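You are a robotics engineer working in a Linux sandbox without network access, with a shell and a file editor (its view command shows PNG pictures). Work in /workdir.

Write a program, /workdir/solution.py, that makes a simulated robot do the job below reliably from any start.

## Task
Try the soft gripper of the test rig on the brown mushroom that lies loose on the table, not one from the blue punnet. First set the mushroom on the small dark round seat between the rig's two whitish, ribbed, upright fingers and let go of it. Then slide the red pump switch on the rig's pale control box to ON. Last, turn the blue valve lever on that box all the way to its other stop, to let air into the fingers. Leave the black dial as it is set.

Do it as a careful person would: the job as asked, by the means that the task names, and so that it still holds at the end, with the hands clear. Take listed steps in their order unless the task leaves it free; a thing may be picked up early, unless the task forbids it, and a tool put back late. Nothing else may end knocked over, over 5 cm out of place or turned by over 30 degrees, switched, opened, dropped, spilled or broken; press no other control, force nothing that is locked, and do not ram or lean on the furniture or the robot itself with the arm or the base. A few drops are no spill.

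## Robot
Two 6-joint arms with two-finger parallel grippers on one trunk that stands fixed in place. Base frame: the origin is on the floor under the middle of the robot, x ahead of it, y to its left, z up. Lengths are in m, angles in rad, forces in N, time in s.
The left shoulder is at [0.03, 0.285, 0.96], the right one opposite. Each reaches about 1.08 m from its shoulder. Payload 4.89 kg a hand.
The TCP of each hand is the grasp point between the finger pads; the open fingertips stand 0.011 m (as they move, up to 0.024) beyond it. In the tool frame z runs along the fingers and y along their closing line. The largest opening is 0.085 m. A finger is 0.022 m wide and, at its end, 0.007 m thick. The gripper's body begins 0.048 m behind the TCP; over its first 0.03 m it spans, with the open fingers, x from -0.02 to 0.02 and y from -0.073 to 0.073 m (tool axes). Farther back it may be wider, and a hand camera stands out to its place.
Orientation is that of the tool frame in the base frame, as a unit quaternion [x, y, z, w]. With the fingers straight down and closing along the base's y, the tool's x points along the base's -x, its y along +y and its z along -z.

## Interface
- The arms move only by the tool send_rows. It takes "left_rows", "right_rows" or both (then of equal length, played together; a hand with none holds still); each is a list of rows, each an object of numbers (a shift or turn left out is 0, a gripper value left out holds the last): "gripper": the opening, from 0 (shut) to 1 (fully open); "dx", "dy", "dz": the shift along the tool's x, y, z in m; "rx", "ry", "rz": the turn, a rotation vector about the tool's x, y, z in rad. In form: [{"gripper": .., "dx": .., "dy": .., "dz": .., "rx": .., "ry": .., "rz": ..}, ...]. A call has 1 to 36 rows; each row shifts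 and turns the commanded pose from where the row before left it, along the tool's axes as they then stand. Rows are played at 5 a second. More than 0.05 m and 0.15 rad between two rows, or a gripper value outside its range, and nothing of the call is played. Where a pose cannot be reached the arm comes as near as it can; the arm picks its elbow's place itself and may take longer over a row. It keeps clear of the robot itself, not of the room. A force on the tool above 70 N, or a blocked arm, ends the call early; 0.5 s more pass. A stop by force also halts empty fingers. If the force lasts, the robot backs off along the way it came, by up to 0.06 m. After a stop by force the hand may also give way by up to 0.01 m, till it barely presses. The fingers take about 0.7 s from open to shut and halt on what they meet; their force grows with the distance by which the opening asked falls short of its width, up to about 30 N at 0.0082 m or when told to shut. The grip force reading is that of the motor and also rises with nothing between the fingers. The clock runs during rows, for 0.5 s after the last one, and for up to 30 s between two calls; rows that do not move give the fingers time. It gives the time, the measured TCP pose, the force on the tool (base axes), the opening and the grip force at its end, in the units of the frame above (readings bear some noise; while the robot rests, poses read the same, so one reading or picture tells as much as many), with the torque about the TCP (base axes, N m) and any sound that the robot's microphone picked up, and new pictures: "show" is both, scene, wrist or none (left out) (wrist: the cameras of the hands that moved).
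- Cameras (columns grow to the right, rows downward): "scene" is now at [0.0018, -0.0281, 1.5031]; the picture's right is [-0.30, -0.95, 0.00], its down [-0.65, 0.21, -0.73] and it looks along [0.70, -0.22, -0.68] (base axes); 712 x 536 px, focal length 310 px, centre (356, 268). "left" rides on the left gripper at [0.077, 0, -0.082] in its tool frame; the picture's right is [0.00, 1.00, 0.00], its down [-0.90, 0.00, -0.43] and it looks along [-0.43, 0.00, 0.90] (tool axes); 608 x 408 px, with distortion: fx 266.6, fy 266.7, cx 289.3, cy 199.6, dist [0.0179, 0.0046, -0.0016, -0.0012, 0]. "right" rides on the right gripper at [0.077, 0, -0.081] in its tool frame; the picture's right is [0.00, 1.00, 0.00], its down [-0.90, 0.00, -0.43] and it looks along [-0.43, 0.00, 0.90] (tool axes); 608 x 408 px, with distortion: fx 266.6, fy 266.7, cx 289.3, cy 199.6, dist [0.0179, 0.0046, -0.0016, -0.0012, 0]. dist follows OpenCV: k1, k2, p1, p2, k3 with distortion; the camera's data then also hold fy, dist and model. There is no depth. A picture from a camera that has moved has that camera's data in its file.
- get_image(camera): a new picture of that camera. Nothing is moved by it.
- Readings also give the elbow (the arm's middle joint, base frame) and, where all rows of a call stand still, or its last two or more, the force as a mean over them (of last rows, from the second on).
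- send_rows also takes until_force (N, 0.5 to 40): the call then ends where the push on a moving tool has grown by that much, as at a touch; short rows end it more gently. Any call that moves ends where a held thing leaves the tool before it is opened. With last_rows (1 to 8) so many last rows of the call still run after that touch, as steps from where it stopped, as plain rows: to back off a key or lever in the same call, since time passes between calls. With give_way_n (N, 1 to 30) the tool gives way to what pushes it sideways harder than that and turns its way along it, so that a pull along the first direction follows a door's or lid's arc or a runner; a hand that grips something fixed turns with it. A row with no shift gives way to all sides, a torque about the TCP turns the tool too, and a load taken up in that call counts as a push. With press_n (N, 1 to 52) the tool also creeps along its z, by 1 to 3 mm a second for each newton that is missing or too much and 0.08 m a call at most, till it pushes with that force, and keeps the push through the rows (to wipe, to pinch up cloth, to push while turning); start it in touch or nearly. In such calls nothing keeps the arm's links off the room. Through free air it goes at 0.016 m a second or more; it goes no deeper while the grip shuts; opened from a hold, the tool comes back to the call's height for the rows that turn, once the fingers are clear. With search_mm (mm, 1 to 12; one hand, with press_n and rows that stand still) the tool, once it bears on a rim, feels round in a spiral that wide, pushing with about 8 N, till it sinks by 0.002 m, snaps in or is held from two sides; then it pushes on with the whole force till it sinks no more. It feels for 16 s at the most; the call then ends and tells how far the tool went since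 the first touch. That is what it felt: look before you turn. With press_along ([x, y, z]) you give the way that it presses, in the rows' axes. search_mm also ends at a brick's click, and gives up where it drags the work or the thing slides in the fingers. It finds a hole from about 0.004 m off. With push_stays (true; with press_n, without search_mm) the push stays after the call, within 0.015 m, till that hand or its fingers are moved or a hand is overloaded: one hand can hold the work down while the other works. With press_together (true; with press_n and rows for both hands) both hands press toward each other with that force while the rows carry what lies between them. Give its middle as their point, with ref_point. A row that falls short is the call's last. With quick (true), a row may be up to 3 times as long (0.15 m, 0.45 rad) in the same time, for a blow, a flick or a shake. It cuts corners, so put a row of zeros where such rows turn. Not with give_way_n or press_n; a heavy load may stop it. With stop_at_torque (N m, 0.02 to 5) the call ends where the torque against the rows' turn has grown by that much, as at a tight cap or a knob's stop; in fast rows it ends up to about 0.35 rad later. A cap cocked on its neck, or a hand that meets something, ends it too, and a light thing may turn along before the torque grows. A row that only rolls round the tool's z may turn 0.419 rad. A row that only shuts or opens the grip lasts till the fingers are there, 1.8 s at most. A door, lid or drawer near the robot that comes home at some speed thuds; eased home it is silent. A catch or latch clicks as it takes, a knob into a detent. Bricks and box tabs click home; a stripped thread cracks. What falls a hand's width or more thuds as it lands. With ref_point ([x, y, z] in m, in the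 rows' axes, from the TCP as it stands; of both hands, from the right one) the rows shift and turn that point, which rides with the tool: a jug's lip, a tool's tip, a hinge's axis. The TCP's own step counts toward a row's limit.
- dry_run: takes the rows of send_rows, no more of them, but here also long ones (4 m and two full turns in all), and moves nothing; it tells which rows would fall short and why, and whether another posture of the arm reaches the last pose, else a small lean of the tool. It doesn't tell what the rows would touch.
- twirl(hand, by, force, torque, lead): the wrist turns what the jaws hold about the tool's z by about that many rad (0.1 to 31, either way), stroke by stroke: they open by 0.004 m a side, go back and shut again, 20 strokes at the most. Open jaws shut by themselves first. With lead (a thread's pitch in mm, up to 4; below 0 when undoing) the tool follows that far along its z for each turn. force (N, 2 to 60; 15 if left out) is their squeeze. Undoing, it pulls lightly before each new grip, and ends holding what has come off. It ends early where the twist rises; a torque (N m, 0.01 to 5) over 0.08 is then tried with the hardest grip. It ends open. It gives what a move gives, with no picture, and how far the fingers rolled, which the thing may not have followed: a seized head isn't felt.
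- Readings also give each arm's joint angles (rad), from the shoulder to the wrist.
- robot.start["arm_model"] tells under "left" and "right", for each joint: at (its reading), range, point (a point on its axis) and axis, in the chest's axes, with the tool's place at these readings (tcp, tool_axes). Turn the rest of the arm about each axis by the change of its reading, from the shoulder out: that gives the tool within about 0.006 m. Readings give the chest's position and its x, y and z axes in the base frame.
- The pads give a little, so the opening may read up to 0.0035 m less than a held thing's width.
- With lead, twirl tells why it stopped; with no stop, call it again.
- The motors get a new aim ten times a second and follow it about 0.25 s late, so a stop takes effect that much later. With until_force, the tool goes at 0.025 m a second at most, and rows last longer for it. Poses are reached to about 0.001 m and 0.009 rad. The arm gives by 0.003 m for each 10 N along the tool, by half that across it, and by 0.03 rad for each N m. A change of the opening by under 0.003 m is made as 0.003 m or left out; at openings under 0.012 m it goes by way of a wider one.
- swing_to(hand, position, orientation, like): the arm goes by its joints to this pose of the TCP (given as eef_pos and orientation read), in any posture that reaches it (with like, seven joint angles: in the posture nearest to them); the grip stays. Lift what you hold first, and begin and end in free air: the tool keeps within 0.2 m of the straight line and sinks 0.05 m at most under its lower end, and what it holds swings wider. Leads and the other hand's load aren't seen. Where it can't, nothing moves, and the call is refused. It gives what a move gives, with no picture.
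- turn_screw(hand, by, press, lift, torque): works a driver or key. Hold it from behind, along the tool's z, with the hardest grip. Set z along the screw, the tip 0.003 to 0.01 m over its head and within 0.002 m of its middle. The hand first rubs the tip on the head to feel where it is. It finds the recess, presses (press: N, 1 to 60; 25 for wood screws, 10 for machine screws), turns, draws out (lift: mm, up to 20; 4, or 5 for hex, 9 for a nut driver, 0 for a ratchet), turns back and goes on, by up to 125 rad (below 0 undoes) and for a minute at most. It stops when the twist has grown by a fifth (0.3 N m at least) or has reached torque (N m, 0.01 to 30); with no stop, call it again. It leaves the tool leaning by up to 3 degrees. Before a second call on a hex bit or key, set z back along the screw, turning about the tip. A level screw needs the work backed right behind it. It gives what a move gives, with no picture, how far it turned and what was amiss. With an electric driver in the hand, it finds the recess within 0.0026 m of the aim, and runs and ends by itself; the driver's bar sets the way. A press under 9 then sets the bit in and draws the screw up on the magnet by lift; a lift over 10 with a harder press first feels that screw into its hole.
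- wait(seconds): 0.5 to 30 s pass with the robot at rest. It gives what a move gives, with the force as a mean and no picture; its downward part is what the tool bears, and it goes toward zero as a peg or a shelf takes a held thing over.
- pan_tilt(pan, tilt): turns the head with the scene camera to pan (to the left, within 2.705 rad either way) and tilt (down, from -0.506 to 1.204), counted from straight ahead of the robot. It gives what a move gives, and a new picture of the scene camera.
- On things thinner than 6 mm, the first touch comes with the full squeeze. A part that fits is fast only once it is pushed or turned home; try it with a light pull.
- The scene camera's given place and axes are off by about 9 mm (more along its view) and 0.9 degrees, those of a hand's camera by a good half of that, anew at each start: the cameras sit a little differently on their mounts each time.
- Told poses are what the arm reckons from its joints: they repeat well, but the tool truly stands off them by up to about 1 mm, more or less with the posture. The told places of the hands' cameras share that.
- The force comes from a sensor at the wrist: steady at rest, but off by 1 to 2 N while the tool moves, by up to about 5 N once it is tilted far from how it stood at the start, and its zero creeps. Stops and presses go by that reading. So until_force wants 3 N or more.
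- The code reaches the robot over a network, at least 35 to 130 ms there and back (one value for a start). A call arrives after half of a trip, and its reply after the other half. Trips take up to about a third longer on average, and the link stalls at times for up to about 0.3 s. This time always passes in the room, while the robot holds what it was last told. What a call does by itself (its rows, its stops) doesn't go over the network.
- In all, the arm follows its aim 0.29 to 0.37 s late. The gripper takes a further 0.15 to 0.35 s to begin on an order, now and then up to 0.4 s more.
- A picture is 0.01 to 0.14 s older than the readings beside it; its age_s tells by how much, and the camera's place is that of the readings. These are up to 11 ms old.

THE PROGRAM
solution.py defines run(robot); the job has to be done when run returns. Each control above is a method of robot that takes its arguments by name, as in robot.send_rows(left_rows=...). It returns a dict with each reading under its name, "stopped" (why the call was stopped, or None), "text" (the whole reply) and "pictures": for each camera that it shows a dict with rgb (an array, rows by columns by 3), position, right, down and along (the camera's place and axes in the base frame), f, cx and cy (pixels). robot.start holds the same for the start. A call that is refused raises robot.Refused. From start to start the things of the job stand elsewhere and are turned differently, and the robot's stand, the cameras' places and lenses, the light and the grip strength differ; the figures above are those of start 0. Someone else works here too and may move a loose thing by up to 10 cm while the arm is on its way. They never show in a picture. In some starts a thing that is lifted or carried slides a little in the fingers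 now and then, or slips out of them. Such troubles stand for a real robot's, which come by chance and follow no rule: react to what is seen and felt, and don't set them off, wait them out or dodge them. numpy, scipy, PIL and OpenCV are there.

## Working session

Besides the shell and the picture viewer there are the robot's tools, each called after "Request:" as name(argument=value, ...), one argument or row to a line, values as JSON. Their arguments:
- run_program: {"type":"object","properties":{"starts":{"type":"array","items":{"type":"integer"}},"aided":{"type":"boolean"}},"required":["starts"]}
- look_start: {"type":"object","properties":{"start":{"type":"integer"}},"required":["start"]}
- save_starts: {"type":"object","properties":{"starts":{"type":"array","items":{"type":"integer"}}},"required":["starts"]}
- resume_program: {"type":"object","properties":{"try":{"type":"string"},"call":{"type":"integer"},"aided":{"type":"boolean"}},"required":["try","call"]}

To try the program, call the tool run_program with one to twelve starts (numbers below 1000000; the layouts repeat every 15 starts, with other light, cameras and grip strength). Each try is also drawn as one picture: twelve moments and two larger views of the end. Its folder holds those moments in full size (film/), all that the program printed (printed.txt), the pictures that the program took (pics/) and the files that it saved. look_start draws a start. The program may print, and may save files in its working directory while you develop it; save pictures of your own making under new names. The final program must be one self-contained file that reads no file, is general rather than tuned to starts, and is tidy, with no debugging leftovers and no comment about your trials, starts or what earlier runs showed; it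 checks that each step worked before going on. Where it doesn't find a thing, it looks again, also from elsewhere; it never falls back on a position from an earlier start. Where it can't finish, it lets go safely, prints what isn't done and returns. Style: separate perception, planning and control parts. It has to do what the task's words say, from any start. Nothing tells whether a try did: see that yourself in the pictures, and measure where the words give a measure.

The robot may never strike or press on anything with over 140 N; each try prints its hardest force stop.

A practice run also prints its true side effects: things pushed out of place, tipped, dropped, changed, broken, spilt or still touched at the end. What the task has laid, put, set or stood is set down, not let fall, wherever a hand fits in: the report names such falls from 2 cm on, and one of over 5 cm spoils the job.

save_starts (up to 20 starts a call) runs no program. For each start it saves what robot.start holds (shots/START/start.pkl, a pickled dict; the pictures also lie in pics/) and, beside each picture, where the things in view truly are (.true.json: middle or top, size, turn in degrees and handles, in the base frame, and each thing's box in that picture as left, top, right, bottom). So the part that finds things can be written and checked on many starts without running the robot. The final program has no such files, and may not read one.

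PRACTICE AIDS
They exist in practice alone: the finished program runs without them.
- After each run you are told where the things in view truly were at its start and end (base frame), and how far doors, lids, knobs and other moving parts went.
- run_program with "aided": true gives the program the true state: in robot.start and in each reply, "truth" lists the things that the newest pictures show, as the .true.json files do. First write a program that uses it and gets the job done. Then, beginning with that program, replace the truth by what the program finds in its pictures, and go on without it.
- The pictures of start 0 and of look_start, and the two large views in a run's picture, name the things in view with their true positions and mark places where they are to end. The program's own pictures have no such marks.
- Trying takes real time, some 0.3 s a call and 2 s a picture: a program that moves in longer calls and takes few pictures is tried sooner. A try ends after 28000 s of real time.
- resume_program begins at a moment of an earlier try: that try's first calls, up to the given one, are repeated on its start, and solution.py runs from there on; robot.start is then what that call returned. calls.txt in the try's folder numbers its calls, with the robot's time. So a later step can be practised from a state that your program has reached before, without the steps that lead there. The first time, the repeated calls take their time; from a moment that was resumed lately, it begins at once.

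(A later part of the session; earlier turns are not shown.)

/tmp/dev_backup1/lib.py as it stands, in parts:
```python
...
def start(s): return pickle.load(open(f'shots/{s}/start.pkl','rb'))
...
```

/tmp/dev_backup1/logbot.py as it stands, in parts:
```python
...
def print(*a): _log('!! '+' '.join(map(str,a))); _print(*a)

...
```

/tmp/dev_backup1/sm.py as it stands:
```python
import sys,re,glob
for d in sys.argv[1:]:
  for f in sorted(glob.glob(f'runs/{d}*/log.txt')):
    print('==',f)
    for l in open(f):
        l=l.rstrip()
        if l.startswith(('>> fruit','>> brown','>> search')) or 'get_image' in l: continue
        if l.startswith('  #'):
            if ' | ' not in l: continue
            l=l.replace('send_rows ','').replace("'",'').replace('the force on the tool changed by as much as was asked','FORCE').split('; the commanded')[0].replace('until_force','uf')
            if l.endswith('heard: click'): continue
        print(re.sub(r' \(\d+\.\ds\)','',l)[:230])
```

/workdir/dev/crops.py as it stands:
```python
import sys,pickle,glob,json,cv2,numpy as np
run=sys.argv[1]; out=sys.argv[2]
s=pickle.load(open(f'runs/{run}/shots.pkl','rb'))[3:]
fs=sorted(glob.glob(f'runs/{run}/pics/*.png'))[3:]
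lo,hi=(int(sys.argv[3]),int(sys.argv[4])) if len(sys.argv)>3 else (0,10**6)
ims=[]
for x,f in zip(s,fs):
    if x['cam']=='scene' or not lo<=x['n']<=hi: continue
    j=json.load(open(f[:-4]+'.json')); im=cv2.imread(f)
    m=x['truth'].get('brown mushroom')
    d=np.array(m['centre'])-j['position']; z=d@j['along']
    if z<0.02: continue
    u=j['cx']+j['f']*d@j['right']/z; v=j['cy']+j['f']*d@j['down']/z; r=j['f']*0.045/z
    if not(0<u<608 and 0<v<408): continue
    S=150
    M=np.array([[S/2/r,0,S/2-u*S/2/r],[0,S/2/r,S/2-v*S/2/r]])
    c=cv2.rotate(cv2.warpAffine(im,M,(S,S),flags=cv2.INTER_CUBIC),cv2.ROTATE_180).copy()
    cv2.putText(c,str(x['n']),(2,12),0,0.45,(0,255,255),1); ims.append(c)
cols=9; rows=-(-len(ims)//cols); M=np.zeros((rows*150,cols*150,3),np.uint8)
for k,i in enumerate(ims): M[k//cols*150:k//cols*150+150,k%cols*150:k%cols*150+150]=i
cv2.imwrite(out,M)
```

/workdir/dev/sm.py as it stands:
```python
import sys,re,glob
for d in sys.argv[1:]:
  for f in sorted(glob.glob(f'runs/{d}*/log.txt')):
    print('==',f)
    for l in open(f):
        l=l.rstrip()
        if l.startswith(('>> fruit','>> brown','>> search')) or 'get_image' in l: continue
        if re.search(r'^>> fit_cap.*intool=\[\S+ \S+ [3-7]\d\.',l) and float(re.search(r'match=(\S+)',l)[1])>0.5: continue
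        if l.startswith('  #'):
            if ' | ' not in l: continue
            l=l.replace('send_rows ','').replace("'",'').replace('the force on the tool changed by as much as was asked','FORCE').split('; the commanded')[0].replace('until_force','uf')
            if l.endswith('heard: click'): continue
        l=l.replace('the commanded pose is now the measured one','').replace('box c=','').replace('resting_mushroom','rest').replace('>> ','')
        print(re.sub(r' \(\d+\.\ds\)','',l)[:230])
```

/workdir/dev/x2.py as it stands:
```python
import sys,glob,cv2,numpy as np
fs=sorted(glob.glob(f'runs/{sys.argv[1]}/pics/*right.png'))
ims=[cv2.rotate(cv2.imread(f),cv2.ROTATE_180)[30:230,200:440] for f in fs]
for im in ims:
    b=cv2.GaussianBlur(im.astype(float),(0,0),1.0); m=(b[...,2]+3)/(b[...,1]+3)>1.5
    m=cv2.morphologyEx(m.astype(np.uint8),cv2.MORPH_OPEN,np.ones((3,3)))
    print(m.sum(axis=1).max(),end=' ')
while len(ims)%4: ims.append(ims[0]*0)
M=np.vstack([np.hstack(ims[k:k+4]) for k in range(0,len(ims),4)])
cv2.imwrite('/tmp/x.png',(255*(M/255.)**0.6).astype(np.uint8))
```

Request:
run_program(
  starts=[28,43,30,21,23,35],
  aided=true,
)

```text
start 28: the program ran to its end; ended at 202 s after 100 calls; force stops 0; side effects: none; picture: runs/015_start28/film.png
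truly, at the start (base frame, m): brown mushroom middle [1.023, 0.027, 0.819], turned -4.0 degrees; seat between the soft fingers top [0.668, 0.032, 0.853], turned 135.0 degrees; air pump switch middle [0.609, -0.138, 0.897], slid to 0.0 (shut 0.0, open 0.016); air valve middle [0.505, -0.046, 0.901], turned to -50.0 degrees (shut -50.0, open 50.0); tester lever middle [0.578, 0.268, 1.122], turned to -0.0 degrees (shut 0.0, open 90.0); force gauge middle [0.678, 0.296, 1.042], slid to -0.0 (shut 0.0, open 0.065); right soft finger tip middle [0.636, 0.064, 0.908], turned to -0.0 degrees (shut 0.0, open 40.0); finger rig plug middle [0.37, 0.052, 0.915], turned 135.0 degrees; right soft finger upper link middle [0.635, 0.065, 0.885], turned to -0.1 degrees (shut 0.0, open 40.0); right soft finger lower link middle [0.635, 0.065, 0.862], turned to -0.1 degrees (shut 0.0, open 40.0); right soft finger root middle [0.635, 0.065, 0.839], turned to -0.2 degrees (shut 0.0, open 40.0); left soft finger tip middle [0.701, -0.001, 0.908], turned to -0.0 degrees (shut 0.0, open 40.0); finger rig cord middle [0.426, 0.056, 0.818]; left soft finger upper link middle [0.701, -0.001, 0.885], turned to -0.1 degrees (shut 0.0, open 40.0); pressure regulator middle [0.553, -0.091, 0.898], turned to 120.0 degrees (shut 0.0, open 270.0); air hose middle [0.587, 0.014, 0.821]
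truly, at the end (base frame, m): brown mushroom middle [0.669, 0.03, 0.873], turned 23.0 degrees; seat between the soft fingers top [0.668, 0.032, 0.853], turned 135.0 degrees; air pump switch middle [0.598, -0.149, 0.897], slid to 0.016 (shut 0.0, open 0.016); air valve middle [0.492, -0.032, 0.901], turned to 50.0 degrees (shut -50.0, open 50.0); tester lever middle [0.578, 0.268, 1.122], turned to -0.0 degrees (shut 0.0, open 90.0)
truly, parts that move: air pump switch slides from 0 (shut) to 16 (open) mm: 0 at the start, 0 to 16 on the way, 16 at the end; air valve turns from -50 (shut) to 50 (open) degrees: -50 at the start, -50 to 50 on the way, 50 at the end; tester lever turns from 0 (shut) to 90 (open) degrees: -0 at the start, -0 to -0 on the way, -0 at the end; force gauge slides from 0 (shut) to 65 (open) mm: -0 at the start, -0 to -0 on the way, -0 at the end; right soft finger tip turns from 0 (shut) to 40 (open) degrees: -0 at the start, -0 to 12.8 on the way, 12.8 at the end; right soft finger upper link turns from 0 (shut) to 40 (open) degrees: -0.1 at the start, -0.1 to 12.1 on the way, 12.1 at the end; right soft finger lower link turns from 0 (shut) to 40 (open) degrees: -0.1 at the start, -0.1 to 10.9 on the way, 10.9 at the end; right soft finger root turns from 0 (shut) to 40 (open) degrees: -0.2 at the start, -0.2 to 10.5 on the way, 9.7 at the end
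Done: the mushroom is on the seat, the pump is on and the valve is open.

start 43: the program ran to its end; ended at 313 s after 170 calls; force stops 0; side effects: none; picture: runs/015_start43/film.png
truly, at the start (base frame, m): brown mushroom middle [1.023, 0.027, 0.819], turned -4.0 degrees; seat between the soft fingers top [0.668, 0.032, 0.853], turned 135.0 degrees; air pump switch middle [0.609, -0.138, 0.897], slid to 0.0 (shut 0.0, open 0.016); air valve middle [0.505, -0.046, 0.901], turned to -50.0 degrees (shut -50.0, open 50.0); tester lever middle [0.578, 0.268, 1.122], turned to -0.0 degrees (shut 0.0, open 90.0); finger rig plug middle [0.37, 0.052, 0.915], turned 135.0 degrees; force gauge middle [0.678, 0.296, 1.042], slid to -0.0 (shut 0.0, open 0.065); pressure regulator middle [0.553, -0.091, 0.898], turned to 120.0 degrees (shut 0.0, open 270.0); right soft finger tip middle [0.636, 0.064, 0.908], turned to -0.0 degrees (shut 0.0, open 40.0); right soft finger upper link middle [0.635, 0.065, 0.885], turned to -0.1 degrees (shut 0.0, open 40.0); right soft finger lower link middle [0.635, 0.065, 0.862], turned to -0.1 degrees (shut 0.0, open 40.0); finger rig cord middle [0.426, 0.056, 0.818]; left soft finger tip middle [0.701, -0.001, 0.908], turned to -0.0 degrees (shut 0.0, open 40.0); right soft finger root middle [0.635, 0.065, 0.839], turned to -0.2 degrees (shut 0.0, open 40.0); air hose middle [0.587, 0.014, 0.821]; left soft finger upper link middle [0.701, -0.001, 0.885], turned to -0.1 degrees (shut 0.0, open 40.0)
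truly, at the end (base frame, m): brown mushroom middle [0.669, 0.031, 0.873], turned -54.0 degrees; seat between the soft fingers top [0.668, 0.032, 0.853], turned 135.0 degrees; air pump switch middle [0.598, -0.149, 0.897], slid to 0.016 (shut 0.0, open 0.016); air valve middle [0.492, -0.032, 0.901], turned to 50.0 degrees (shut -50.0, open 50.0); tester lever middle [0.578, 0.268, 1.122], turned to -0.0 degrees (shut 0.0, open 90.0)
truly, parts that move: air pump switch slides from 0 (shut) to 16 (open) mm: 0 at the start, 0 to 16 on the way, 16 at the end; air valve turns from -50 (shut) to 50 (open) degrees: -50 at the start, -50 to 50 on the way, 50 at the end; tester lever turns from 0 (shut) to 90 (open) degrees: -0 at the start, -0 to -0 on the way, -0 at the end; force gauge slides from 0 (shut) to 65 (open) mm: -0 at the start, -0 to -0 on the way, -0 at the end; pressure regulator turns from 0 (shut) to 270 (open) degrees: 120 at the start, 120 to 120 on the way, 120 at the end; right soft finger tip turns from 0 (shut) to 40 (open) degrees: -0 at the start, -0 to 12.8 on the way, 12.8 at the end; right soft finger upper link turns from 0 (shut) to 40 (open) degrees: -0.1 at the start, -0.1 to 11.8 on the way, 11.8 at the end; right soft finger lower link turns from 0 (shut) to 40 (open) degrees: -0.1 at the start, -0.1 to 10.3 on the way, 10.3 at the end
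Looking again: the right hand did not get there (stopped in row 7 (right hand): the held thing left the tool; the commanded pose is now the measured one).
Done: the mushroom is on the seat, the pump is on and the valve is open.

start 30: the program ran to its end; ended at 144 s after 68 calls; force stops 0; side effects: none; picture: runs/015_start30/film.png
truly, at the start (base frame, m): brown mushroom middle [0.925, 0.016, 0.819], turned 110.0 degrees; seat between the soft fingers top [0.739, -0.039, 0.853], turned 135.0 degrees; air pump switch middle [0.68, -0.209, 0.897], slid to 0.0 (shut 0.0, open 0.016); air valve middle [0.576, -0.116, 0.901], turned to -50.0 degrees (shut -50.0, open 50.0); tester lever middle [0.649, 0.197, 1.122], turned to -0.0 degrees (shut 0.0, open 90.0); finger rig plug middle [0.441, -0.018, 0.915], turned 135.0 degrees; pressure regulator middle [0.624, -0.161, 0.898], turned to 120.0 degrees (shut 0.0, open 270.0); force gauge middle [0.749, 0.225, 1.042], slid to -0.0 (shut 0.0, open 0.065); right soft finger tip middle [0.707, -0.006, 0.908], turned to -0.0 degrees (shut 0.0, open 40.0); finger rig cord middle [0.497, -0.015, 0.818]; right soft finger upper link middle [0.706, -0.006, 0.885], turned to -0.1 degrees (shut 0.0, open 40.0); right soft finger lower link middle [0.706, -0.006, 0.862], turned to -0.1 degrees (shut 0.0, open 40.0); right soft finger root middle [0.706, -0.006, 0.839], turned to -0.2 degrees (shut 0.0, open 40.0); air hose middle [0.657, -0.057, 0.821]; left soft finger tip middle [0.771, -0.071, 0.908], turned to -0.0 degrees (shut 0.0, open 40.0)
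truly, at the end (base frame, m): brown mushroom middle [0.737, -0.04, 0.873], turned 35.0 degrees; seat between the soft fingers top [0.739, -0.039, 0.853], turned 135.0 degrees; air pump switch middle [0.668, -0.22, 0.897], slid to 0.016 (shut 0.0, open 0.016); air valve middle [0.562, -0.103, 0.901], turned to 50.0 degrees (shut -50.0, open 50.0)
truly, parts that move: air pump switch slides from 0 (shut) to 16 (open) mm: 0 at the start, 0 to 16 on the way, 16 at the end; air valve turns from -50 (shut) to 50 (open) degrees: -50 at the start, -50 to 50 on the way, 50 at the end; tester lever turns from 0 (shut) to 90 (open) degrees: -0 at the start, -0 to -0 on the way, -0 at the end; pressure regulator turns from 0 (shut) to 270 (open) degrees: 120 at the start, 120 to 120 on the way, 120 at the end; force gauge slides from 0 (shut) to 65 (open) mm: -0 at the start, -0 to -0 on the way, -0 at the end; right soft finger tip turns from 0 (shut) to 40 (open) degrees: -0 at the start, -0 to 12.8 on the way, 12.8 at the end; right soft finger upper link turns from 0 (shut) to 40 (open) degrees: -0.1 at the start, -0.1 to 11.9 on the way, 11.9 at the end; right soft finger lower link turns from 0 (shut) to 40 (open) degrees: -0.1 at the start, -0.1 to 10.3 on the way, 10.3 at the end
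Done: the mushroom is on the seat, the pump is on and the valve is open.

start 21: the program ran to its end; ended at 170 s after 89 calls; force stops 0; side effects: mushroom broken; picture: runs/015_start21/film.png
truly, at the start (base frame, m): brown mushroom middle [0.966, -0.013, 0.819], turned 129.0 degrees; seat between the soft fingers top [0.668, -0.039, 0.853], turned 135.0 degrees; air pump switch middle [0.609, -0.209, 0.897], slid to 0.0 (shut 0.0, open 0.016); air valve middle [0.505, -0.116, 0.901], turned to -50.0 degrees (shut -50.0, open 50.0); tester lever middle [0.578, 0.197, 1.122], turned to -0.0 degrees (shut 0.0, open 90.0); force gauge middle [0.678, 0.225, 1.042], slid to -0.0 (shut 0.0, open 0.065); finger rig plug middle [0.37, -0.018, 0.915], turned 135.0 degrees; right soft finger tip middle [0.636, -0.006, 0.908], turned to -0.0 degrees (shut 0.0, open 40.0); right soft finger upper link middle [0.635, -0.006, 0.885], turned to -0.1 degrees (shut 0.0, open 40.0); right soft finger lower link middle [0.635, -0.006, 0.862], turned to -0.1 degrees (shut 0.0, open 40.0); finger rig cord middle [0.426, -0.015, 0.818]; right soft finger root middle [0.635, -0.006, 0.839], turned to -0.2 degrees (shut 0.0, open 40.0); pressure regulator middle [0.553, -0.161, 0.898], turned to 120.0 degrees (shut 0.0, open 270.0); left soft finger tip middle [0.701, -0.071, 0.908], turned to -0.0 degrees (shut 0.0, open 40.0); air hose middle [0.587, -0.057, 0.821]; left soft finger upper link middle [0.701, -0.072, 0.885], turned to -0.1 degrees (shut 0.0, open 40.0)
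truly, at the end (base frame, m): brown mushroom middle [0.669, -0.039, 0.873], turned -94.0 degrees; seat between the soft fingers top [0.668, -0.039, 0.853], turned 135.0 degrees; air pump switch middle [0.598, -0.22, 0.897], slid to 0.016 (shut 0.0, open 0.016); air valve middle [0.492, -0.103, 0.901], turned to 50.0 degrees (shut -50.0, open 50.0); tester lever middle [0.578, 0.197, 1.122], turned to -0.0 degrees (shut 0.0, open 90.0)
truly, parts that move: air pump switch slides from 0 (shut) to 16 (open) mm: 0 at the start, 0 to 16 on the way, 16 at the end; air valve turns from -50 (shut) to 50 (open) degrees: -50 at the start, -50 to 50 on the way, 50 at the end; tester lever turns from 0 (shut) to 90 (open) degrees: -0 at the start, -0 to -0 on the way, -0 at the end; force gauge slides from 0 (shut) to 65 (open) mm: -0 at the start, -0 to -0 on the way, -0 at the end; right soft finger tip turns from 0 (shut) to 40 (open) degrees: -0 at the start, -0 to 12.8 on the way, 12.8 at the end; right soft finger upper link turns from 0 (shut) to 40 (open) degrees: -0.1 at the start, -0.1 to 11.8 on the way, 11.8 at the end; right soft finger lower link turns from 0 (shut) to 40 (open) degrees: -0.1 at the start, -0.1 to 10.5 on the way, 10.5 at the end; right soft finger root turns from 0 (shut) to 40 (open) degrees: -0.2 at the start, -0.2 to 10 on the way, 9.2 at the end
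Done: the mushroom is on the seat, the pump is on and the valve is open.

start 23: the program ran to its end; ended at 193 s after 107 calls; force stops 0; side effects: none; picture: runs/015_start23/film.png
truly, at the start (base frame, m): brown mushroom middle [0.979, -0.17, 0.819], turned 23.0 degrees; seat between the soft fingers top [0.598, 0.032, 0.853], turned 135.0 degrees; air pump switch middle [0.538, -0.138, 0.897], slid to 0.0 (shut 0.0, open 0.016); air valve middle [0.435, -0.046, 0.901], turned to -50.0 degrees (shut -50.0, open 50.0); tester lever middle [0.508, 0.268, 1.122], turned to -0.0 degrees (shut 0.0, open 90.0); force gauge middle [0.607, 0.296, 1.042], slid to -0.0 (shut 0.0, open 0.065); right soft finger tip middle [0.565, 0.064, 0.908], turned to -0.0 degrees (shut 0.0, open 40.0); right soft finger upper link middle [0.564, 0.065, 0.885], turned to -0.1 degrees (shut 0.0, open 40.0); right soft finger lower link middle [0.564, 0.065, 0.862], turned to -0.1 degrees (shut 0.0, open 40.0); left soft finger tip middle [0.63, -0.001, 0.908], turned to -0.0 degrees (shut 0.0, open 40.0); gauge needle middle [0.476, -0.149, 0.926], turned to -0.0 degrees (shut 0.0, open 270.0); left soft finger upper link middle [0.631, -0.001, 0.885], turned to -0.1 degrees (shut 0.0, open 40.0); right soft finger root middle [0.564, 0.065, 0.839], turned to -0.2 degrees (shut 0.0, open 40.0); finger rig plug middle [0.3, 0.052, 0.915], turned 135.0 degrees; left soft finger lower link middle [0.631, -0.001, 0.862], turned to -0.1 degrees (shut 0.0, open 40.0); pressure regulator middle [0.482, -0.091, 0.898], turned to 120.0 degrees (shut 0.0, open 270.0)
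truly, at the end (base frame, m): brown mushroom middle [0.599, 0.032, 0.873], turned -125.0 degrees; seat between the soft fingers top [0.598, 0.032, 0.853], turned 135.0 degrees; air pump switch middle [0.527, -0.149, 0.897], slid to 0.016 (shut 0.0, open 0.016); air valve middle [0.421, -0.032, 0.901], turned to 50.0 degrees (shut -50.0, open 50.0); tester lever middle [0.508, 0.268, 1.122], turned to -0.0 degrees (shut 0.0, open 90.0); force gauge middle [0.607, 0.296, 1.042], slid to -0.0 (shut 0.0, open 0.065)
truly, parts that move: air pump switch slides from 0 (shut) to 16 (open) mm: 0 at the start, 0 to 16 on the way, 16 at the end; air valve turns from -50 (shut) to 50 (open) degrees: -50 at the start, -50 to 50 on the way, 50 at the end; tester lever turns from 0 (shut) to 90 (open) degrees: -0 at the start, -0 to -0 on the way, -0 at the end; force gauge slides from 0 (shut) to 65 (open) mm: -0 at the start, -0 to -0 on the way, -0 at the end; right soft finger tip turns from 0 (shut) to 40 (open) degrees: -0 at the start, -0 to 12.2 on the way, 12.2 at the end; right soft finger upper link turns from 0 (shut) to 40 (open) degrees: -0.1 at the start, -0.1 to 11.7 on the way, 11.7 at the end; right soft finger lower link turns from 0 (shut) to 40 (open) degrees: -0.1 at the start, -0.1 to 11.1 on the way, 11.1 at the end; left soft finger tip turns from 0 (shut) to 40 (open) degrees: -0 at the start, -0 to 12.3 on the way, 12.3 at the end
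Looking again: the right hand did not get there (stopped in row 27 (right hand): the held thing left the tool; the commanded pose is now the measured one).
Done: the mushroom is on the seat, the pump is on and the valve is open.

start 35: the program ran to its end; ended at 174 s after 78 calls; force stops 0; side effects: none; picture: runs/015_start35/film.png
truly, at the start (base frame, m): brown mushroom middle [0.806, 0.368, 0.819], turned -51.0 degrees; seat between the soft fingers top [0.675, -0.18, 0.853], turned -135.0 degrees; air pump switch middle [0.845, -0.24, 0.897], slid to 0.0 (shut 0.0, open 0.016); air valve middle [0.753, -0.343, 0.901], turned to -50.0 degrees (shut -50.0, open 50.0); tester lever middle [0.439, -0.27, 1.122], turned to -0.0 degrees (shut 0.0, open 90.0); force gauge middle [0.411, -0.171, 1.042], slid to -0.0 (shut 0.0, open 0.065); gauge power key middle [0.399, -0.136, 0.995], slid to -0.0 (shut 0.0, open 0.002); gauge zero key middle [0.376, -0.159, 0.995], slid to -0.0 (shut 0.0, open 0.002); finger rig plug middle [0.655, -0.478, 0.915], turned -135.0 degrees; right soft finger tip middle [0.643, -0.213, 0.908], turned to -0.0 degrees (shut 0.0, open 40.0); right soft finger upper link middle [0.642, -0.213, 0.885], turned to -0.1 degrees (shut 0.0, open 40.0); right soft finger lower link middle [0.642, -0.214, 0.862], turned to -0.1 degrees (shut 0.0, open 40.0); left soft finger tip middle [0.708, -0.148, 0.908], turned to -0.0 degrees (shut 0.0, open 40.0); right soft finger root middle [0.642, -0.213, 0.839], turned to -0.2 degrees (shut 0.0, open 40.0); finger rig cord middle [0.651, -0.422, 0.818]; pressure regulator middle [0.798, -0.296, 0.898], turned to 120.0 degrees (shut 0.0, open 270.0)
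truly, at the end (base frame, m): brown mushroom middle [0.677, -0.18, 0.873], turned -52.0 degrees; seat between the soft fingers top [0.675, -0.18, 0.853], turned -135.0 degrees; air pump switch middle [0.856, -0.251, 0.897], slid to 0.016 (shut 0.0, open 0.016); air valve middle [0.739, -0.357, 0.901], turned to 50.0 degrees (shut -50.0, open 50.0); tester lever middle [0.439, -0.27, 1.122], turned to -0.0 degrees (shut 0.0, open 90.0)
truly, parts that move: air pump switch slides from 0 (shut) to 16 (open) mm: 0 at the start, 0 to 16 on the way, 16 at the end; air valve turns from -50 (shut) to 50 (open) degrees: -50 at the start, -50 to 50 on the way, 50 at the end; tester lever turns from 0 (shut) to 90 (open) degrees: -0 at the start, -0 to -0 on the way, -0 at the end; force gauge slides from 0 (shut) to 65 (open) mm: -0 at the start, -0 to -0 on the way, -0 at the end; gauge power key slides from 0 (shut) to 2 (open) mm: -0 at the start, -0 to -0 on the way, -0 at the end; gauge zero key slides from 0 (shut) to 2 (open) mm: -0 at the start, -0 to -0 on the way, -0 at the end; right soft finger tip turns from 0 (shut) to 40 (open) degrees: -0 at the start, -0 to 12.8 on the way, 12.8 at the end; right soft finger upper link turns from 0 (shut) to 40 (open) degrees: -0.1 at the start, -0.1 to 12.1 on the way, 12.1 at the end
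Done: the mushroom is on the seat, the pump is on and the valve is open.
```

```bash
cd /workdir; python3 dev/sm.py 015_start21; grep "#" runs/015_start21/log.txt | grep -v get_image | sed "s/send_rows //; s/_rows'//; s/'//g; s/until_force/uf/" | grep "w=0.0[45]" | cut -c1-170; python3 dev/crops.py 015_start21 /tmp/c.png
```

```text
== runs/015_start21/log.txt
measure_rig [ 0.6698 -0.0396  0.8006] -135.46 err [1.8 -0.6 0.6] -0.46 mount [-5.1 4.2 -3.4 -2.0 -0.3 5.7] match 0.91
rest [ 0.9671 -0.0119  0.8192] tilt=0 az=-168 match=0.87 intool=[34.5 2.2 121.8] true c=[0.966, -0.013, 0.819] tilt=0
fit_cap [ 0.9656 -0.0125  0.8193] tilt=1 az=107 match=0.74 intool=[-1.3 0.4 11.7] true c=[0.966, -0.013, 0.819] tilt=0
  #27 {right_rows: 3} t=52.0 p=[0.9596, -0.0134, 0.8326] F=[1.5, -0.3, -1.0] w=0.0451 g=0.0 | stopped in row 3 (right hand): the held thing left the tool
  #39 {right_rows: 3} t=67.3 p=[0.9595, -0.0134, 0.8325] F=[1.1, -0.3, -0.6] w=0.0424 g=0.1 | stopped in row 3 (right hand): the held thing left the tool
fit_cap [ 0.9737 -0.0142  0.8157] tilt=13 az=120 match=0.94 intool=[-6.8 0.8 18.0] true c=[0.967, -0.014, 0.819] tilt=1
fit_cap [ 0.6667 -0.0323  0.8873] tilt=15 az=-98 match=0.94 intool=[-6.6 -0.6 17.0] true c=[0.669, -0.038, 0.89] tilt=1
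rest [ 0.6693 -0.0381  0.8724] tilt=0 az=-72 match=0.63 intool=[32.7 -0.9 124.3] true c=[0.669, -0.039, 0.873] tilt=1
  #72 {right_rows: 15, uf: 5} t=126.6 p=[0.6105, -0.2075, 0.9176] F=[0.3, 0.7, 0.4] w=0.0 g=32.7 | stopped in row 10 (right hand): FORCE
read_switch 14.6 match 0.84 true 0.016
  #81 {right_rows: 17, uf: 5} t=155.2 p=[0.5073, -0.0881, 0.9173] F=[2.0, -0.4, -0.2] w=0.0 g=32.3 | heard: click | stopped in row 10 (right hand): FORCE
read_valve 50.9 match 0.96 true 50.0
fit_cap [ 0.6706 -0.0363  0.8724] tilt=0 az=-106 match=0.47 intool=[32.7 -1.2 123.7] true c=[0.669, -0.039, 0.873] tilt=1
!! Done: the mushroom is on the seat, the pump is on and the valve is open.
  #26 {right: 3} t=49.6 p=[0.9593, -0.0133, 0.8331] F=[1.1, -0.5, -0.6] w=0.0481 g=0.0
  #27 {right: 3} t=52.0 p=[0.9596, -0.0134, 0.8326] F=[1.5, -0.3, -1.0] w=0.0451 g=0.0 | stopped in row 3 (right hand): the held thing left the tool; the commanded pose i
  #28 wait {seconds: 0.5} t=53.1 p=[0.9596, -0.0134, 0.8329] F=[1.2, -0.2, -1.0] w=0.0451 g=0.1
  #29 wait {seconds: 0.5} t=54.1 p=[0.9596, -0.0134, 0.8329] F=[1.3, -0.6, -0.7] w=0.0451 g=0.1
  #30 {right: 3} t=55.4 p=[0.9596, -0.0134, 0.8329] F=[1.5, -0.6, -0.9] w=0.0481 g=0.3
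  #31 {right: 3} t=57.0 p=[0.9596, -0.0134, 0.8329] F=[1.7, -0.7, -1.0] w=0.044 g=0.0
  #32 wait {seconds: 0.5} t=58.1 p=[0.9596, -0.0134, 0.8329] F=[1.3, -1.0, -0.8] w=0.044 g=0.2
  #33 wait {seconds: 0.5} t=59.1 p=[0.9596, -0.0134, 0.8329] F=[1.8, -0.4, -1.2] w=0.044 g=0.1
  #34 {right: 3} t=60.4 p=[0.9596, -0.0134, 0.8329] F=[1.4, -0.6, -1.3] w=0.0473 g=0.1
  #35 {right: 3} t=62.1 p=[0.9596, -0.0134, 0.8329] F=[1.1, -0.9, -1.0] w=0.0435 g=0.4
  #36 wait {seconds: 0.5} t=63.1 p=[0.9596, -0.0134, 0.8329] F=[1.3, -0.7, -1.0] w=0.0435 g=1.2
  #37 wait {seconds: 0.5} t=64.2 p=[0.9596, -0.0134, 0.8329] F=[1.6, -0.8, -1.2] w=0.0435 g=0.9
  #38 {right: 3} t=65.4 p=[0.9597, -0.0134, 0.8329] F=[1.6, -0.4, -1.0] w=0.0464 g=0.1
  #39 {right: 3} t=67.3 p=[0.9595, -0.0134, 0.8325] F=[1.1, -0.3, -0.6] w=0.0424 g=0.1 | stopped in row 3 (right hand): the held thing left the tool; the commanded pose i
  #40 wait {seconds: 0.5} t=68.3 p=[0.9595, -0.0134, 0.8326] F=[1.4, -0.1, -0.5] w=0.0424 g=0.1
  #41 wait {seconds: 0.5} t=69.4 p=[0.9595, -0.0134, 0.8326] F=[1.2, 0.0, -0.7] w=0.0424 g=0.1
  #42 {right: 3} t=70.6 p=[0.9595, -0.0134, 0.8326] F=[1.3, -0.2, -0.6] w=0.0456 g=0.1
  #43 {right: 3} t=71.9 p=[0.9595, -0.0134, 0.8327] F=[1.4, -0.1, -0.5] w=0.0421 g=0.7
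  #44 wait {seconds: 0.5} t=72.9 p=[0.9595, -0.0134, 0.8327] F=[1.3, -0.2, -0.4] w=0.0416 g=0.6
  #45 wait {seconds: 0.5} t=74.0 p=[0.9595, -0.0134, 0.8327] F=[1.0, -0.2, -0.3] w=0.0416 g=1.1
  #46 {right: 3} t=75.2 p=[0.9595, -0.0134, 0.8327] F=[1.2, -0.6, -0.5] w=0.0448 g=0.0
  #47 {right: 3} t=76.5 p=[0.9595, -0.0134, 0.8328] F=[1.0, -0.4, -0.1] w=0.0416 g=1.2
  #48 wait {seconds: 0.5} t=77.5 p=[0.9595, -0.0134, 0.8328] F=[1.0, -0.5, -0.1] w=0.0416 g=1.3
  #49 wait {seconds: 0.5} t=78.6 p=[0.9595, -0.0134, 0.8328] F=[1.5, -0.6, 0.0] w=0.0416 g=1.4
  #50 wait {seconds: 0.5} t=79.6 p=[0.9595, -0.0134, 0.8328] F=[1.3, -0.1, -0.2] w=0.0416 g=1.5
  #52 {right: 5} t=81.4 p=[0.9597, -0.0135, 0.8486] F=[1.4, -0.7, -1.3] w=0.0416 g=1.2
  #53 {right: 36} t=89.5 p=[0.7023, -0.0156, 0.9044] F=[-1.7, 0.5, 1.3] w=0.0416 g=1.2
  #54 {right: 3} t=90.8 p=[0.675, -0.0431, 0.904] F=[-1.5, 1.0, 0.9] w=0.0416 g=1.3
  #55 wait {seconds: 0.5} t=91.8 p=[0.6751, -0.0429, 0.9039] F=[-1.2, 1.1, 0.8] w=0.0416 g=1.4
  #57 {right: 3} t=93.2 p=[0.6737, -0.0427, 0.9037] F=[-1.9, 0.7, 0.9] w=0.0416 g=1.8
  #58 {right: 22, uf: 3} t=98.3 p=[0.6748, -0.0436, 0.8866] F=[-1.4, 0.9, 3.4] w=0.0416 g=1.1
  #59 {right: 3} t=99.9 p=[0.6748, -0.0438, 0.8856] F=[-1.6, 0.6, 1.9] w=0.05 g=0.0
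```

View /tmp/c.png

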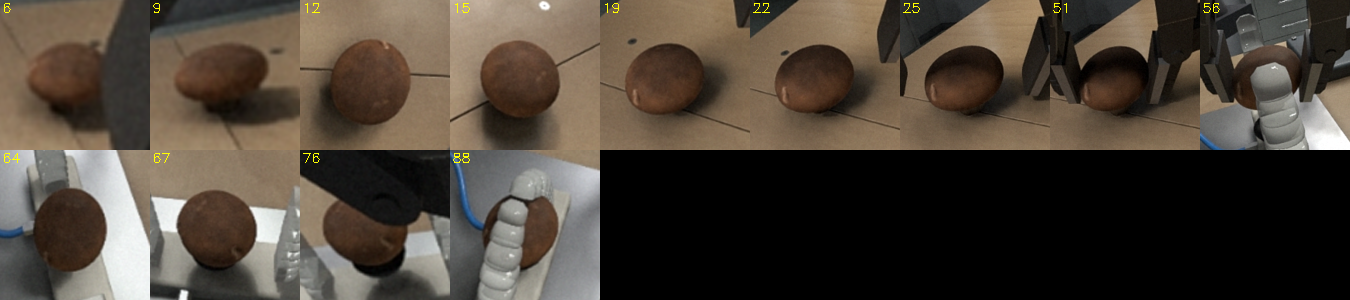

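```bash
cd /workdir; cat > solution.py <<'E'
def run(robot):
    def p(t,r): print(t,r['time'],r['right_contact_force'],r['right_gripper_width'],r['right_grip_force'],(r['stopped'] or '')[:60]); return r
    robot.get_image(camera='right')
    p('close',robot.send_rows(right_rows=[{'gripper':0.0451/0.085}]))
    for k in range(14):
        r=robot.get_image(camera='right'); print(r.get('time'),r.get('right_gripper_width'),r.get('right_grip_force'),end='; ')
    p('wait',robot.wait(seconds=0.5))
E
```

```text
(no output)
```

Request:
resume_program(
  try="015_start21",
  call=26,
)

```text
start 21: the program ran to its end; ended at 53 s after 17 calls; force stops 0; side effects: mushroom is still touched; picture: runs/016_start21/film.png
truly, at the start (base frame, m): brown mushroom middle [0.966, -0.013, 0.819], turned 129.0 degrees; seat between the soft fingers top [0.668, -0.039, 0.853], turned 135.0 degrees; air pump switch middle [0.609, -0.209, 0.897], slid to 0.0 (shut 0.0, open 0.016); air valve middle [0.505, -0.116, 0.901], turned to -50.0 degrees (shut -50.0, open 50.0); tester lever middle [0.578, 0.197, 1.122], turned to -0.0 degrees (shut 0.0, open 90.0); force gauge middle [0.678, 0.225, 1.042], slid to -0.0 (shut 0.0, open 0.065); finger rig plug middle [0.37, -0.018, 0.915], turned 135.0 degrees; right soft finger tip middle [0.636, -0.006, 0.908], turned to -0.0 degrees (shut 0.0, open 40.0); right soft finger upper link middle [0.635, -0.006, 0.885], turned to -0.1 degrees (shut 0.0, open 40.0); right soft finger lower link middle [0.635, -0.006, 0.862], turned to -0.1 degrees (shut 0.0, open 40.0); finger rig cord middle [0.426, -0.015, 0.818]; right soft finger root middle [0.635, -0.006, 0.839], turned to -0.2 degrees (shut 0.0, open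 40.0); pressure regulator middle [0.553, -0.161, 0.898], turned to 120.0 degrees (shut 0.0, open 270.0); left soft finger tip middle [0.701, -0.071, 0.908], turned to -0.0 degrees (shut 0.0, open 40.0); air hose middle [0.587, -0.057, 0.821]; left soft finger upper link middle [0.701, -0.072, 0.885], turned to -0.1 degrees (shut 0.0, open 40.0)
truly, at the end (base frame, m): brown mushroom middle [0.966, -0.013, 0.819], turned 129.0 degrees; seat between the soft fingers top [0.668, -0.039, 0.853], turned 135.0 degrees; air pump switch middle [0.609, -0.209, 0.897], slid to 0.0 (shut 0.0, open 0.016); air valve middle [0.505, -0.116, 0.901], turned to -50.0 degrees (shut -50.0, open 50.0); lime middle [1.026, -0.135, 0.824]; left soft finger root middle [0.701, -0.072, 0.839], turned to -0.2 degrees (shut 0.0, open 40.0); left soft finger lower link middle [0.701, -0.072, 0.862], turned to -0.1 degrees (shut 0.0, open 40.0); left soft finger upper link middle [0.701, -0.072, 0.885], turned to -0.1 degrees (shut 0.0, open 40.0); left soft finger tip middle [0.701, -0.071, 0.908], turned to -0.0 degrees (shut 0.0, open 40.0); right soft finger root middle [0.635, -0.006, 0.839], turned to -0.2 degrees (shut 0.0, open 40.0); right soft finger lower link middle [0.635, -0.006, 0.862], turned to -0.1 degrees (shut 0.0, open 40.0); right soft finger upper link middle [0.635, -0.006, 0.885], turned to -0.1 degrees (shut 0.0, open 40.0); right soft finger tip middle [0.636, -0.006, 0.908], turned to -0.0 degrees (shut 0.0, open 40.0); air hose middle [0.587, -0.057, 0.821]; small foam sheet middle [0.804, -0.393, 0.802], turned 135.0 degrees; tester lever middle [0.578, 0.197, 1.122], turned to -0.0 degrees (shut 0.0, open 90.0)
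truly, parts that move: air pump switch slides from 0 (shut) to 16 (open) mm: 0 at the start, 0 to 0 on the way, 0 at the end; air valve turns from -50 (shut) to 50 (open) degrees: -50 at the start, -50 to -50 on the way, -50 at the end; tester lever turns from 0 (shut) to 90 (open) degrees: -0 at the start, -0 to -0 on the way, -0 at the end; force gauge slides from 0 (shut) to 65 (open) mm: -0 at the start, -0 to -0 on the way, -0 at the end; right soft finger tip turns from 0 (shut) to 40 (open) degrees: -0 at the start, -0 to -0 on the way, -0 at the end; right soft finger upper link turns from 0 (shut) to 40 (open) degrees: -0.1 at the start, -0.1 to -0.1 on the way, -0.1 at the end; right soft finger lower link turns from 0 (shut) to 40 (open) degrees: -0.1 at the start, -0.1 to -0.1 on the way, -0.1 at the end; right soft finger root turns from 0 (shut) to 40 (open) degrees: -0.2 at the start, -0.2 to -0.2 on the way, -0.2 at the end
close 51.2 [1.4, -0.5, -0.8] 0.0459 1.5 
None None None; None None None; None None None; None None None; None None None; None None None; None None None; None None None; None None None; None None None; None None None; None None None; None None None; None None None; wait 53.1 [1.2, -1.1, -0.5] 0.0459 0.9
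```

```bash
cd /workdir; tail -18 runs/016_start21/calls.txt | tr '\n' ';'; python3 dev/x2.py 016_start21; for s in 43 23 28 30 35; do echo $s; grep "#" runs/015_start$s/log.txt | grep -v "get_image\|wait" | sed "s/send_rows //; s/_rows'//; s/'//g; s/until_force/uf/" | grep "w=0.04" | cut -c1-150; done
```

```text
26 49.6 s send_rows;27 49.7 s get_image;28 51.2 s send_rows;29 51.3 s get_image;30 51.4 s get_image;31 51.4 s get_image;32 51.5 s get_image;33 51.5 s get_image;34 51.6 s get_image;35 51.6 s get_image;36 51.7 s get_image;37 51.8 s get_image;38 51.8 s get_image;39 51.9 s get_image;40 52.0 s get_image;41 52.0 s get_image;42 52.1 s get_image;43 53.1 s wait;64 59 60 63 62 64 63 65 65 63 65 64 64 64 65 43
  #27 {right: 3} t=59.9 p=[1.0189, 0.0225, 0.8265] F=[-0.3, -0.5, 1.6] w=0.0491 g=0.0
  #28 {right: 3} t=61.2 p=[1.0189, 0.0225, 0.8267] F=[-0.3, -0.5, 2.1] w=0.0463 g=2.5
  #33 {right: 5} t=66.4 p=[1.0192, 0.0226, 0.8427] F=[0.4, -0.4, 0.9] w=0.0463 g=1.9
  #34 {right: 16} t=70.4 p=[0.7954, 0.0702, 0.8424] F=[-1.3, 0.8, 0.3] w=0.0463 g=1.7
  #37 {right: 3} t=72.9 p=[0.7965, 0.0692, 0.8422] F=[-1.9, 1.0, 0.4] w=0.0463 g=1.8
  #38 {right: 21, uf: 3} t=77.3 p=[0.7966, 0.0694, 0.8269] F=[-2.5, 1.1, 1.1] w=0.0463 g=2.2 | stopped in row 19 (right hand): the force on the tool c
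  #58 {right: 3} t=110.3 p=[0.7945, 0.0739, 0.8269] F=[0.5, -0.2, 1.0] w=0.0489 g=0.0
  #59 {right: 3} t=111.6 p=[0.7944, 0.0739, 0.8272] F=[0.8, -0.2, 1.9] w=0.0463 g=3.3
  #64 {right: 5} t=116.8 p=[0.7941, 0.0738, 0.8434] F=[0.1, -0.2, -0.2] w=0.0463 g=3.4
  #65 {right: 16} t=118.7 p=[0.7544, 0.0946, 0.8431] F=[1.5, -0.9, 0.5] w=0.0448 g=0.3 | stopped in row 7 (right hand): the held thing left the tool; 
  #97 {right: 3} t=166.8 p=[0.7591, 0.0897, 0.8295] F=[0.6, 0.0, 0.5] w=0.0489 g=0.1
  #98 {right: 3} t=168.1 p=[0.7589, 0.0901, 0.8297] F=[0.6, 0.2, 1.5] w=0.0463 g=3.1
  #103 {right: 5} t=173.3 p=[0.7588, 0.0901, 0.8453] F=[1.6, -0.2, -0.6] w=0.0472 g=6.3
  #104 {right: 23} t=178.7 p=[0.7968, 0.0671, 0.8453] F=[-1.9, 1.3, 0.9] w=0.0463 g=3.5
  #107 {right: 12} t=183.1 p=[0.7981, 0.0673, 0.8454] F=[-2.1, 1.5, 0.0] w=0.0463 g=3.8
  #108 {right: 21, uf: 3} t=187.5 p=[0.7979, 0.0673, 0.8311] F=[-1.8, 1.3, 0.8] w=0.0463 g=3.3 | stopped in row 19 (right hand): the force on the tool
  #128 {right: 3} t=221.4 p=[0.7962, 0.0712, 0.8271] F=[0.4, -0.4, 0.7] w=0.0489 g=0.1
  #129 {right: 3} t=222.7 p=[0.7961, 0.0712, 0.8273] F=[0.4, -0.7, 1.3] w=0.0461 g=2.5
  #134 {right: 5} t=227.9 p=[0.796, 0.0712, 0.8426] F=[0.3, -0.7, 0.3] w=0.0461 g=2.9
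  #135 {right: 17} t=232.1 p=[0.6685, 0.0316, 0.8984] F=[1.1, -0.1, 0.3] w=0.0456 g=1.7
  #138 {right: 11} t=236.4 p=[0.6688, 0.0313, 0.8987] F=[0.8, 0.1, 0.1] w=0.0456 g=2.0
  #139 {right: 22, uf: 3} t=240.8 p=[0.6699, 0.0306, 0.8838] F=[0.5, -0.6, 0.2] w=0.0461 g=2.0 | stopped in row 19 (right hand): the force on the tool
23
  #26 {right: 3} t=48.0 p=[0.977, -0.1707, 0.8269] F=[0.0, 0.2, 0.1] w=0.0493 g=0.0
  #27 {right: 3} t=49.3 p=[0.977, -0.1707, 0.827] F=[0.2, 0.3, 0.6] w=0.0465 g=1.8
  #32 {right: 5} t=54.4 p=[0.9766, -0.1704, 0.8426] F=[-0.2, 0.3, -0.5] w=0.0465 g=1.8
  #33 {right: 27} t=60.5 p=[0.5991, 0.0343, 0.8982] F=[0.9, 0.4, -0.9] w=0.0451 g=0.0 | stopped in row 27 (right hand): the held thing left the tool; 
  #65 {right: 3} t=103.6 p=[0.7044, 0.0839, 0.825] F=[1.1, 0.2, -0.1] w=0.0493 g=0.0
  #66 {right: 3} t=104.9 p=[0.7044, 0.0839, 0.8253] F=[1.2, 0.3, 0.7] w=0.0468 g=2.7
  #71 {right: 5} t=110.1 p=[0.7045, 0.0837, 0.8409] F=[0.2, 0.2, -0.7] w=0.0468 g=2.7
  #72 {right: 19} t=114.7 p=[0.5968, 0.0318, 0.8964] F=[0.7, 0.1, -0.7] w=0.0468 g=3.2
  #75 {right: 3} t=117.2 p=[0.5968, 0.0319, 0.8963] F=[1.1, 0.1, -1.1] w=0.0468 g=3.4
  #76 {right: 22, uf: 3} t=122.0 p=[0.597, 0.0321, 0.8803] F=[0.5, 0.1, -0.1] w=0.0468 g=3.3 | stopped in row 20 (right hand): the force on the tool c
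28
  #27 {right: 3} t=59.8 p=[1.0181, 0.0246, 0.8278] F=[-1.2, 0.9, -0.4] w=0.0493 g=0.2
  #28 {right: 3} t=61.1 p=[1.0181, 0.0245, 0.828] F=[-1.8, 0.9, -0.3] w=0.0465 g=2.0
  #33 {right: 5} t=66.4 p=[1.0179, 0.0245, 0.8434] F=[-1.4, 1.1, -1.5] w=0.0465 g=2.6
  #34 {right: 16} t=70.3 p=[0.7968, 0.0693, 0.8429] F=[0.9, 1.2, 0.2] w=0.0465 g=2.4
  #37 {right: 3} t=72.9 p=[0.7967, 0.0694, 0.8427] F=[0.8, 0.6, 0.7] w=0.0465 g=2.4
  #38 {right: 21, uf: 3} t=77.6 p=[0.7972, 0.0694, 0.8274] F=[1.0, 0.9, 1.1] w=0.0465 g=2.1 | stopped in row 20 (right hand): the force on the tool ch
  #58 {right: 3} t=111.0 p=[0.7938, 0.0738, 0.8292] F=[-0.3, -0.6, 0.6] w=0.0488 g=0.0
  #59 {right: 3} t=112.3 p=[0.7938, 0.0738, 0.8295] F=[-0.7, -0.8, 1.8] w=0.0467 g=2.9
  #64 {right: 5} t=117.6 p=[0.794, 0.0736, 0.8454] F=[-0.4, -0.4, -0.3] w=0.0475 g=5.6
  #65 {right: 16} t=121.6 p=[0.6692, 0.0304, 0.8987] F=[-0.1, -0.1, 0.4] w=0.0467 g=2.1
  #68 {right: 7} t=125.0 p=[0.6693, 0.0306, 0.8982] F=[-0.4, -0.3, -0.1] w=0.0467 g=3.0
  #69 {right: 21, uf: 3} t=129.5 p=[0.6693, 0.0302, 0.883] F=[-0.3, -0.2, -0.3] w=0.0465 g=2.8 | stopped in row 19 (right hand): the force on the tool
30
  #26 {right: 3} t=51.2 p=[0.9236, 0.0146, 0.8274] F=[-0.6, -0.5, -0.6] w=0.0492 g=0.0
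  #27 {right: 3} t=52.6 p=[0.9235, 0.0146, 0.8276] F=[-0.9, -0.2, -0.1] w=0.0467 g=2.8
  #32 {right: 5} t=57.9 p=[0.9236, 0.0148, 0.844] F=[-0.5, -0.2, -1.3] w=0.0465 g=3.3
  #33 {right: 25} t=63.7 p=[0.737, -0.0387, 0.8978] F=[0.8, -0.4, -0.7] w=0.0465 g=2.5
  #36 {right: 8} t=67.4 p=[0.7378, -0.037, 0.8971] F=[0.9, -0.3, -0.5] w=0.0467 g=3.1
  #37 {right: 20, uf: 3} t=72.2 p=[0.7358, -0.0384, 0.8815] F=[-0.4, -0.3, 2.3] w=0.0467 g=3.2
35
  #29 {left: 3} t=58.8 p=[0.8049, 0.3673, 0.8277] F=[0.5, 0.1, -0.8] w=0.0484 g=0.2
  #30 {left: 3} t=60.8 p=[0.8049, 0.3672, 0.8271] F=[0.6, 0.0, -0.4] w=0.0465 g=2.6 | stopped in row 3 (left hand): the held thing left the tool; the 
  #35 {left: 5} t=66.2 p=[0.8046, 0.3672, 0.8428] F=[0.1, -0.2, -0.6] w=0.0465 g=2.9
  #36 {left: 35} t=74.1 p=[0.6754, -0.1794, 0.8986] F=[-0.4, 0.2, -0.2] w=0.0465 g=3.4
  #39 {left: 3} t=76.8 p=[0.6763, -0.18, 0.8986] F=[-0.2, 0.2, -0.4] w=0.0465 g=3.0
  #40 {left: 23, uf: 3} t=81.6 p=[0.677, -0.1792, 0.8811] F=[0.6, -0.6, 0.6] w=0.0465 g=3.4 | stopped in row 21 (left hand): the force on the tool cha
```

View /tmp/x.png

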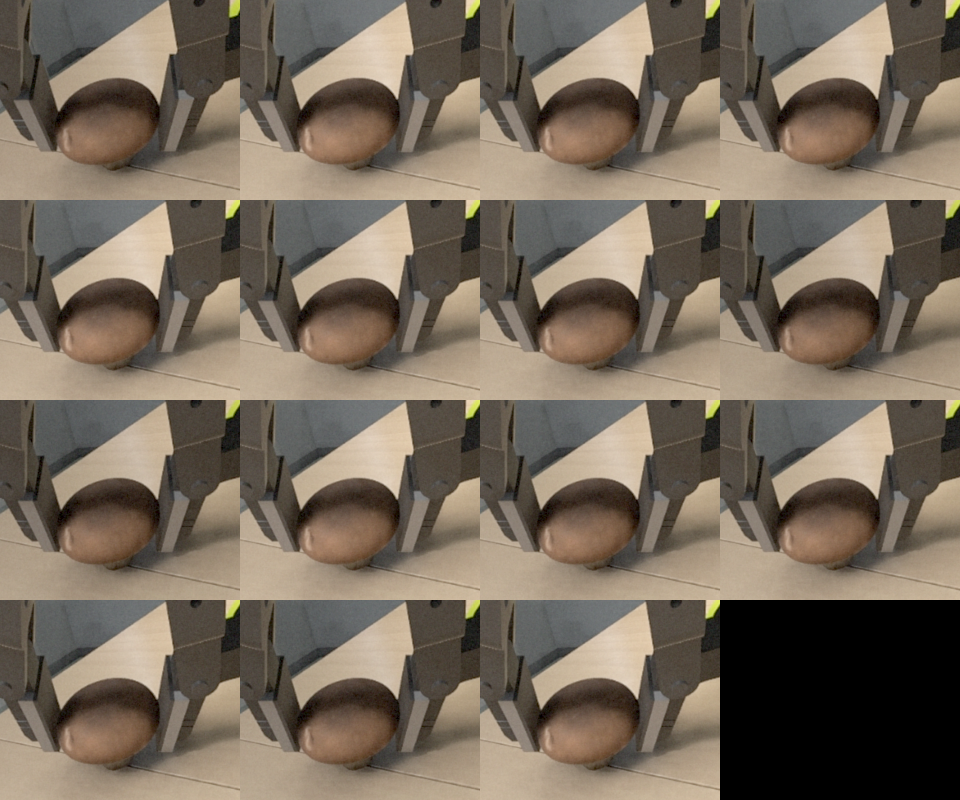

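```bash
cd /workdir; cat > dev/x3.py <<'E'
import numpy as np
from scipy.spatial.transform import Rotation
def run(robot):
    def p(t,r): print(t,r['right_gripper_width'],r['right_grip_force'],(r['stopped'] or '')[30:60],end='; '); return r
    def g(w,q=False):
        r=robot.send_rows(right_rows=[{'gripper':w/0.085}]*3)
        return r if q else p(f'g{w:.4f}',r)
    def spin(a):
        R=Rotation.from_quat(robot.start['right_orientation']).as_matrix(); n=int(abs(a)/0.1)+1; v=R.T@[0,0,a/n]
        robot.send_rows(right_rows=[dict(rx=v[0],ry=v[1],rz=v[2])]*n); print('\nspin',a)
    def grip(c): g(c+0.0035,1); return g(c)
    def probe():
        for c in np.arange(0.047,0.040,-0.001):
            if grip(c)['right_grip_force']>1.2: break
        print()
    PROG(g,spin,grip,probe)
E
(cat dev/x3.py; cat <<'E'
def PROG(g,spin,grip,probe):
    g(0.072,1); spin(0.78); probe(); g(0.0435); g(0.040); print(); probe()
    g(0.072,1); spin(-1.57); probe(); g(0.0435); g(0.040); print(); probe()
    g(0.072,1); spin(0.78); probe()
    g(0.072,1); spin(0.78); probe(); g(0.072,1)
E
) > solution.py
```

```text
(no output)
```

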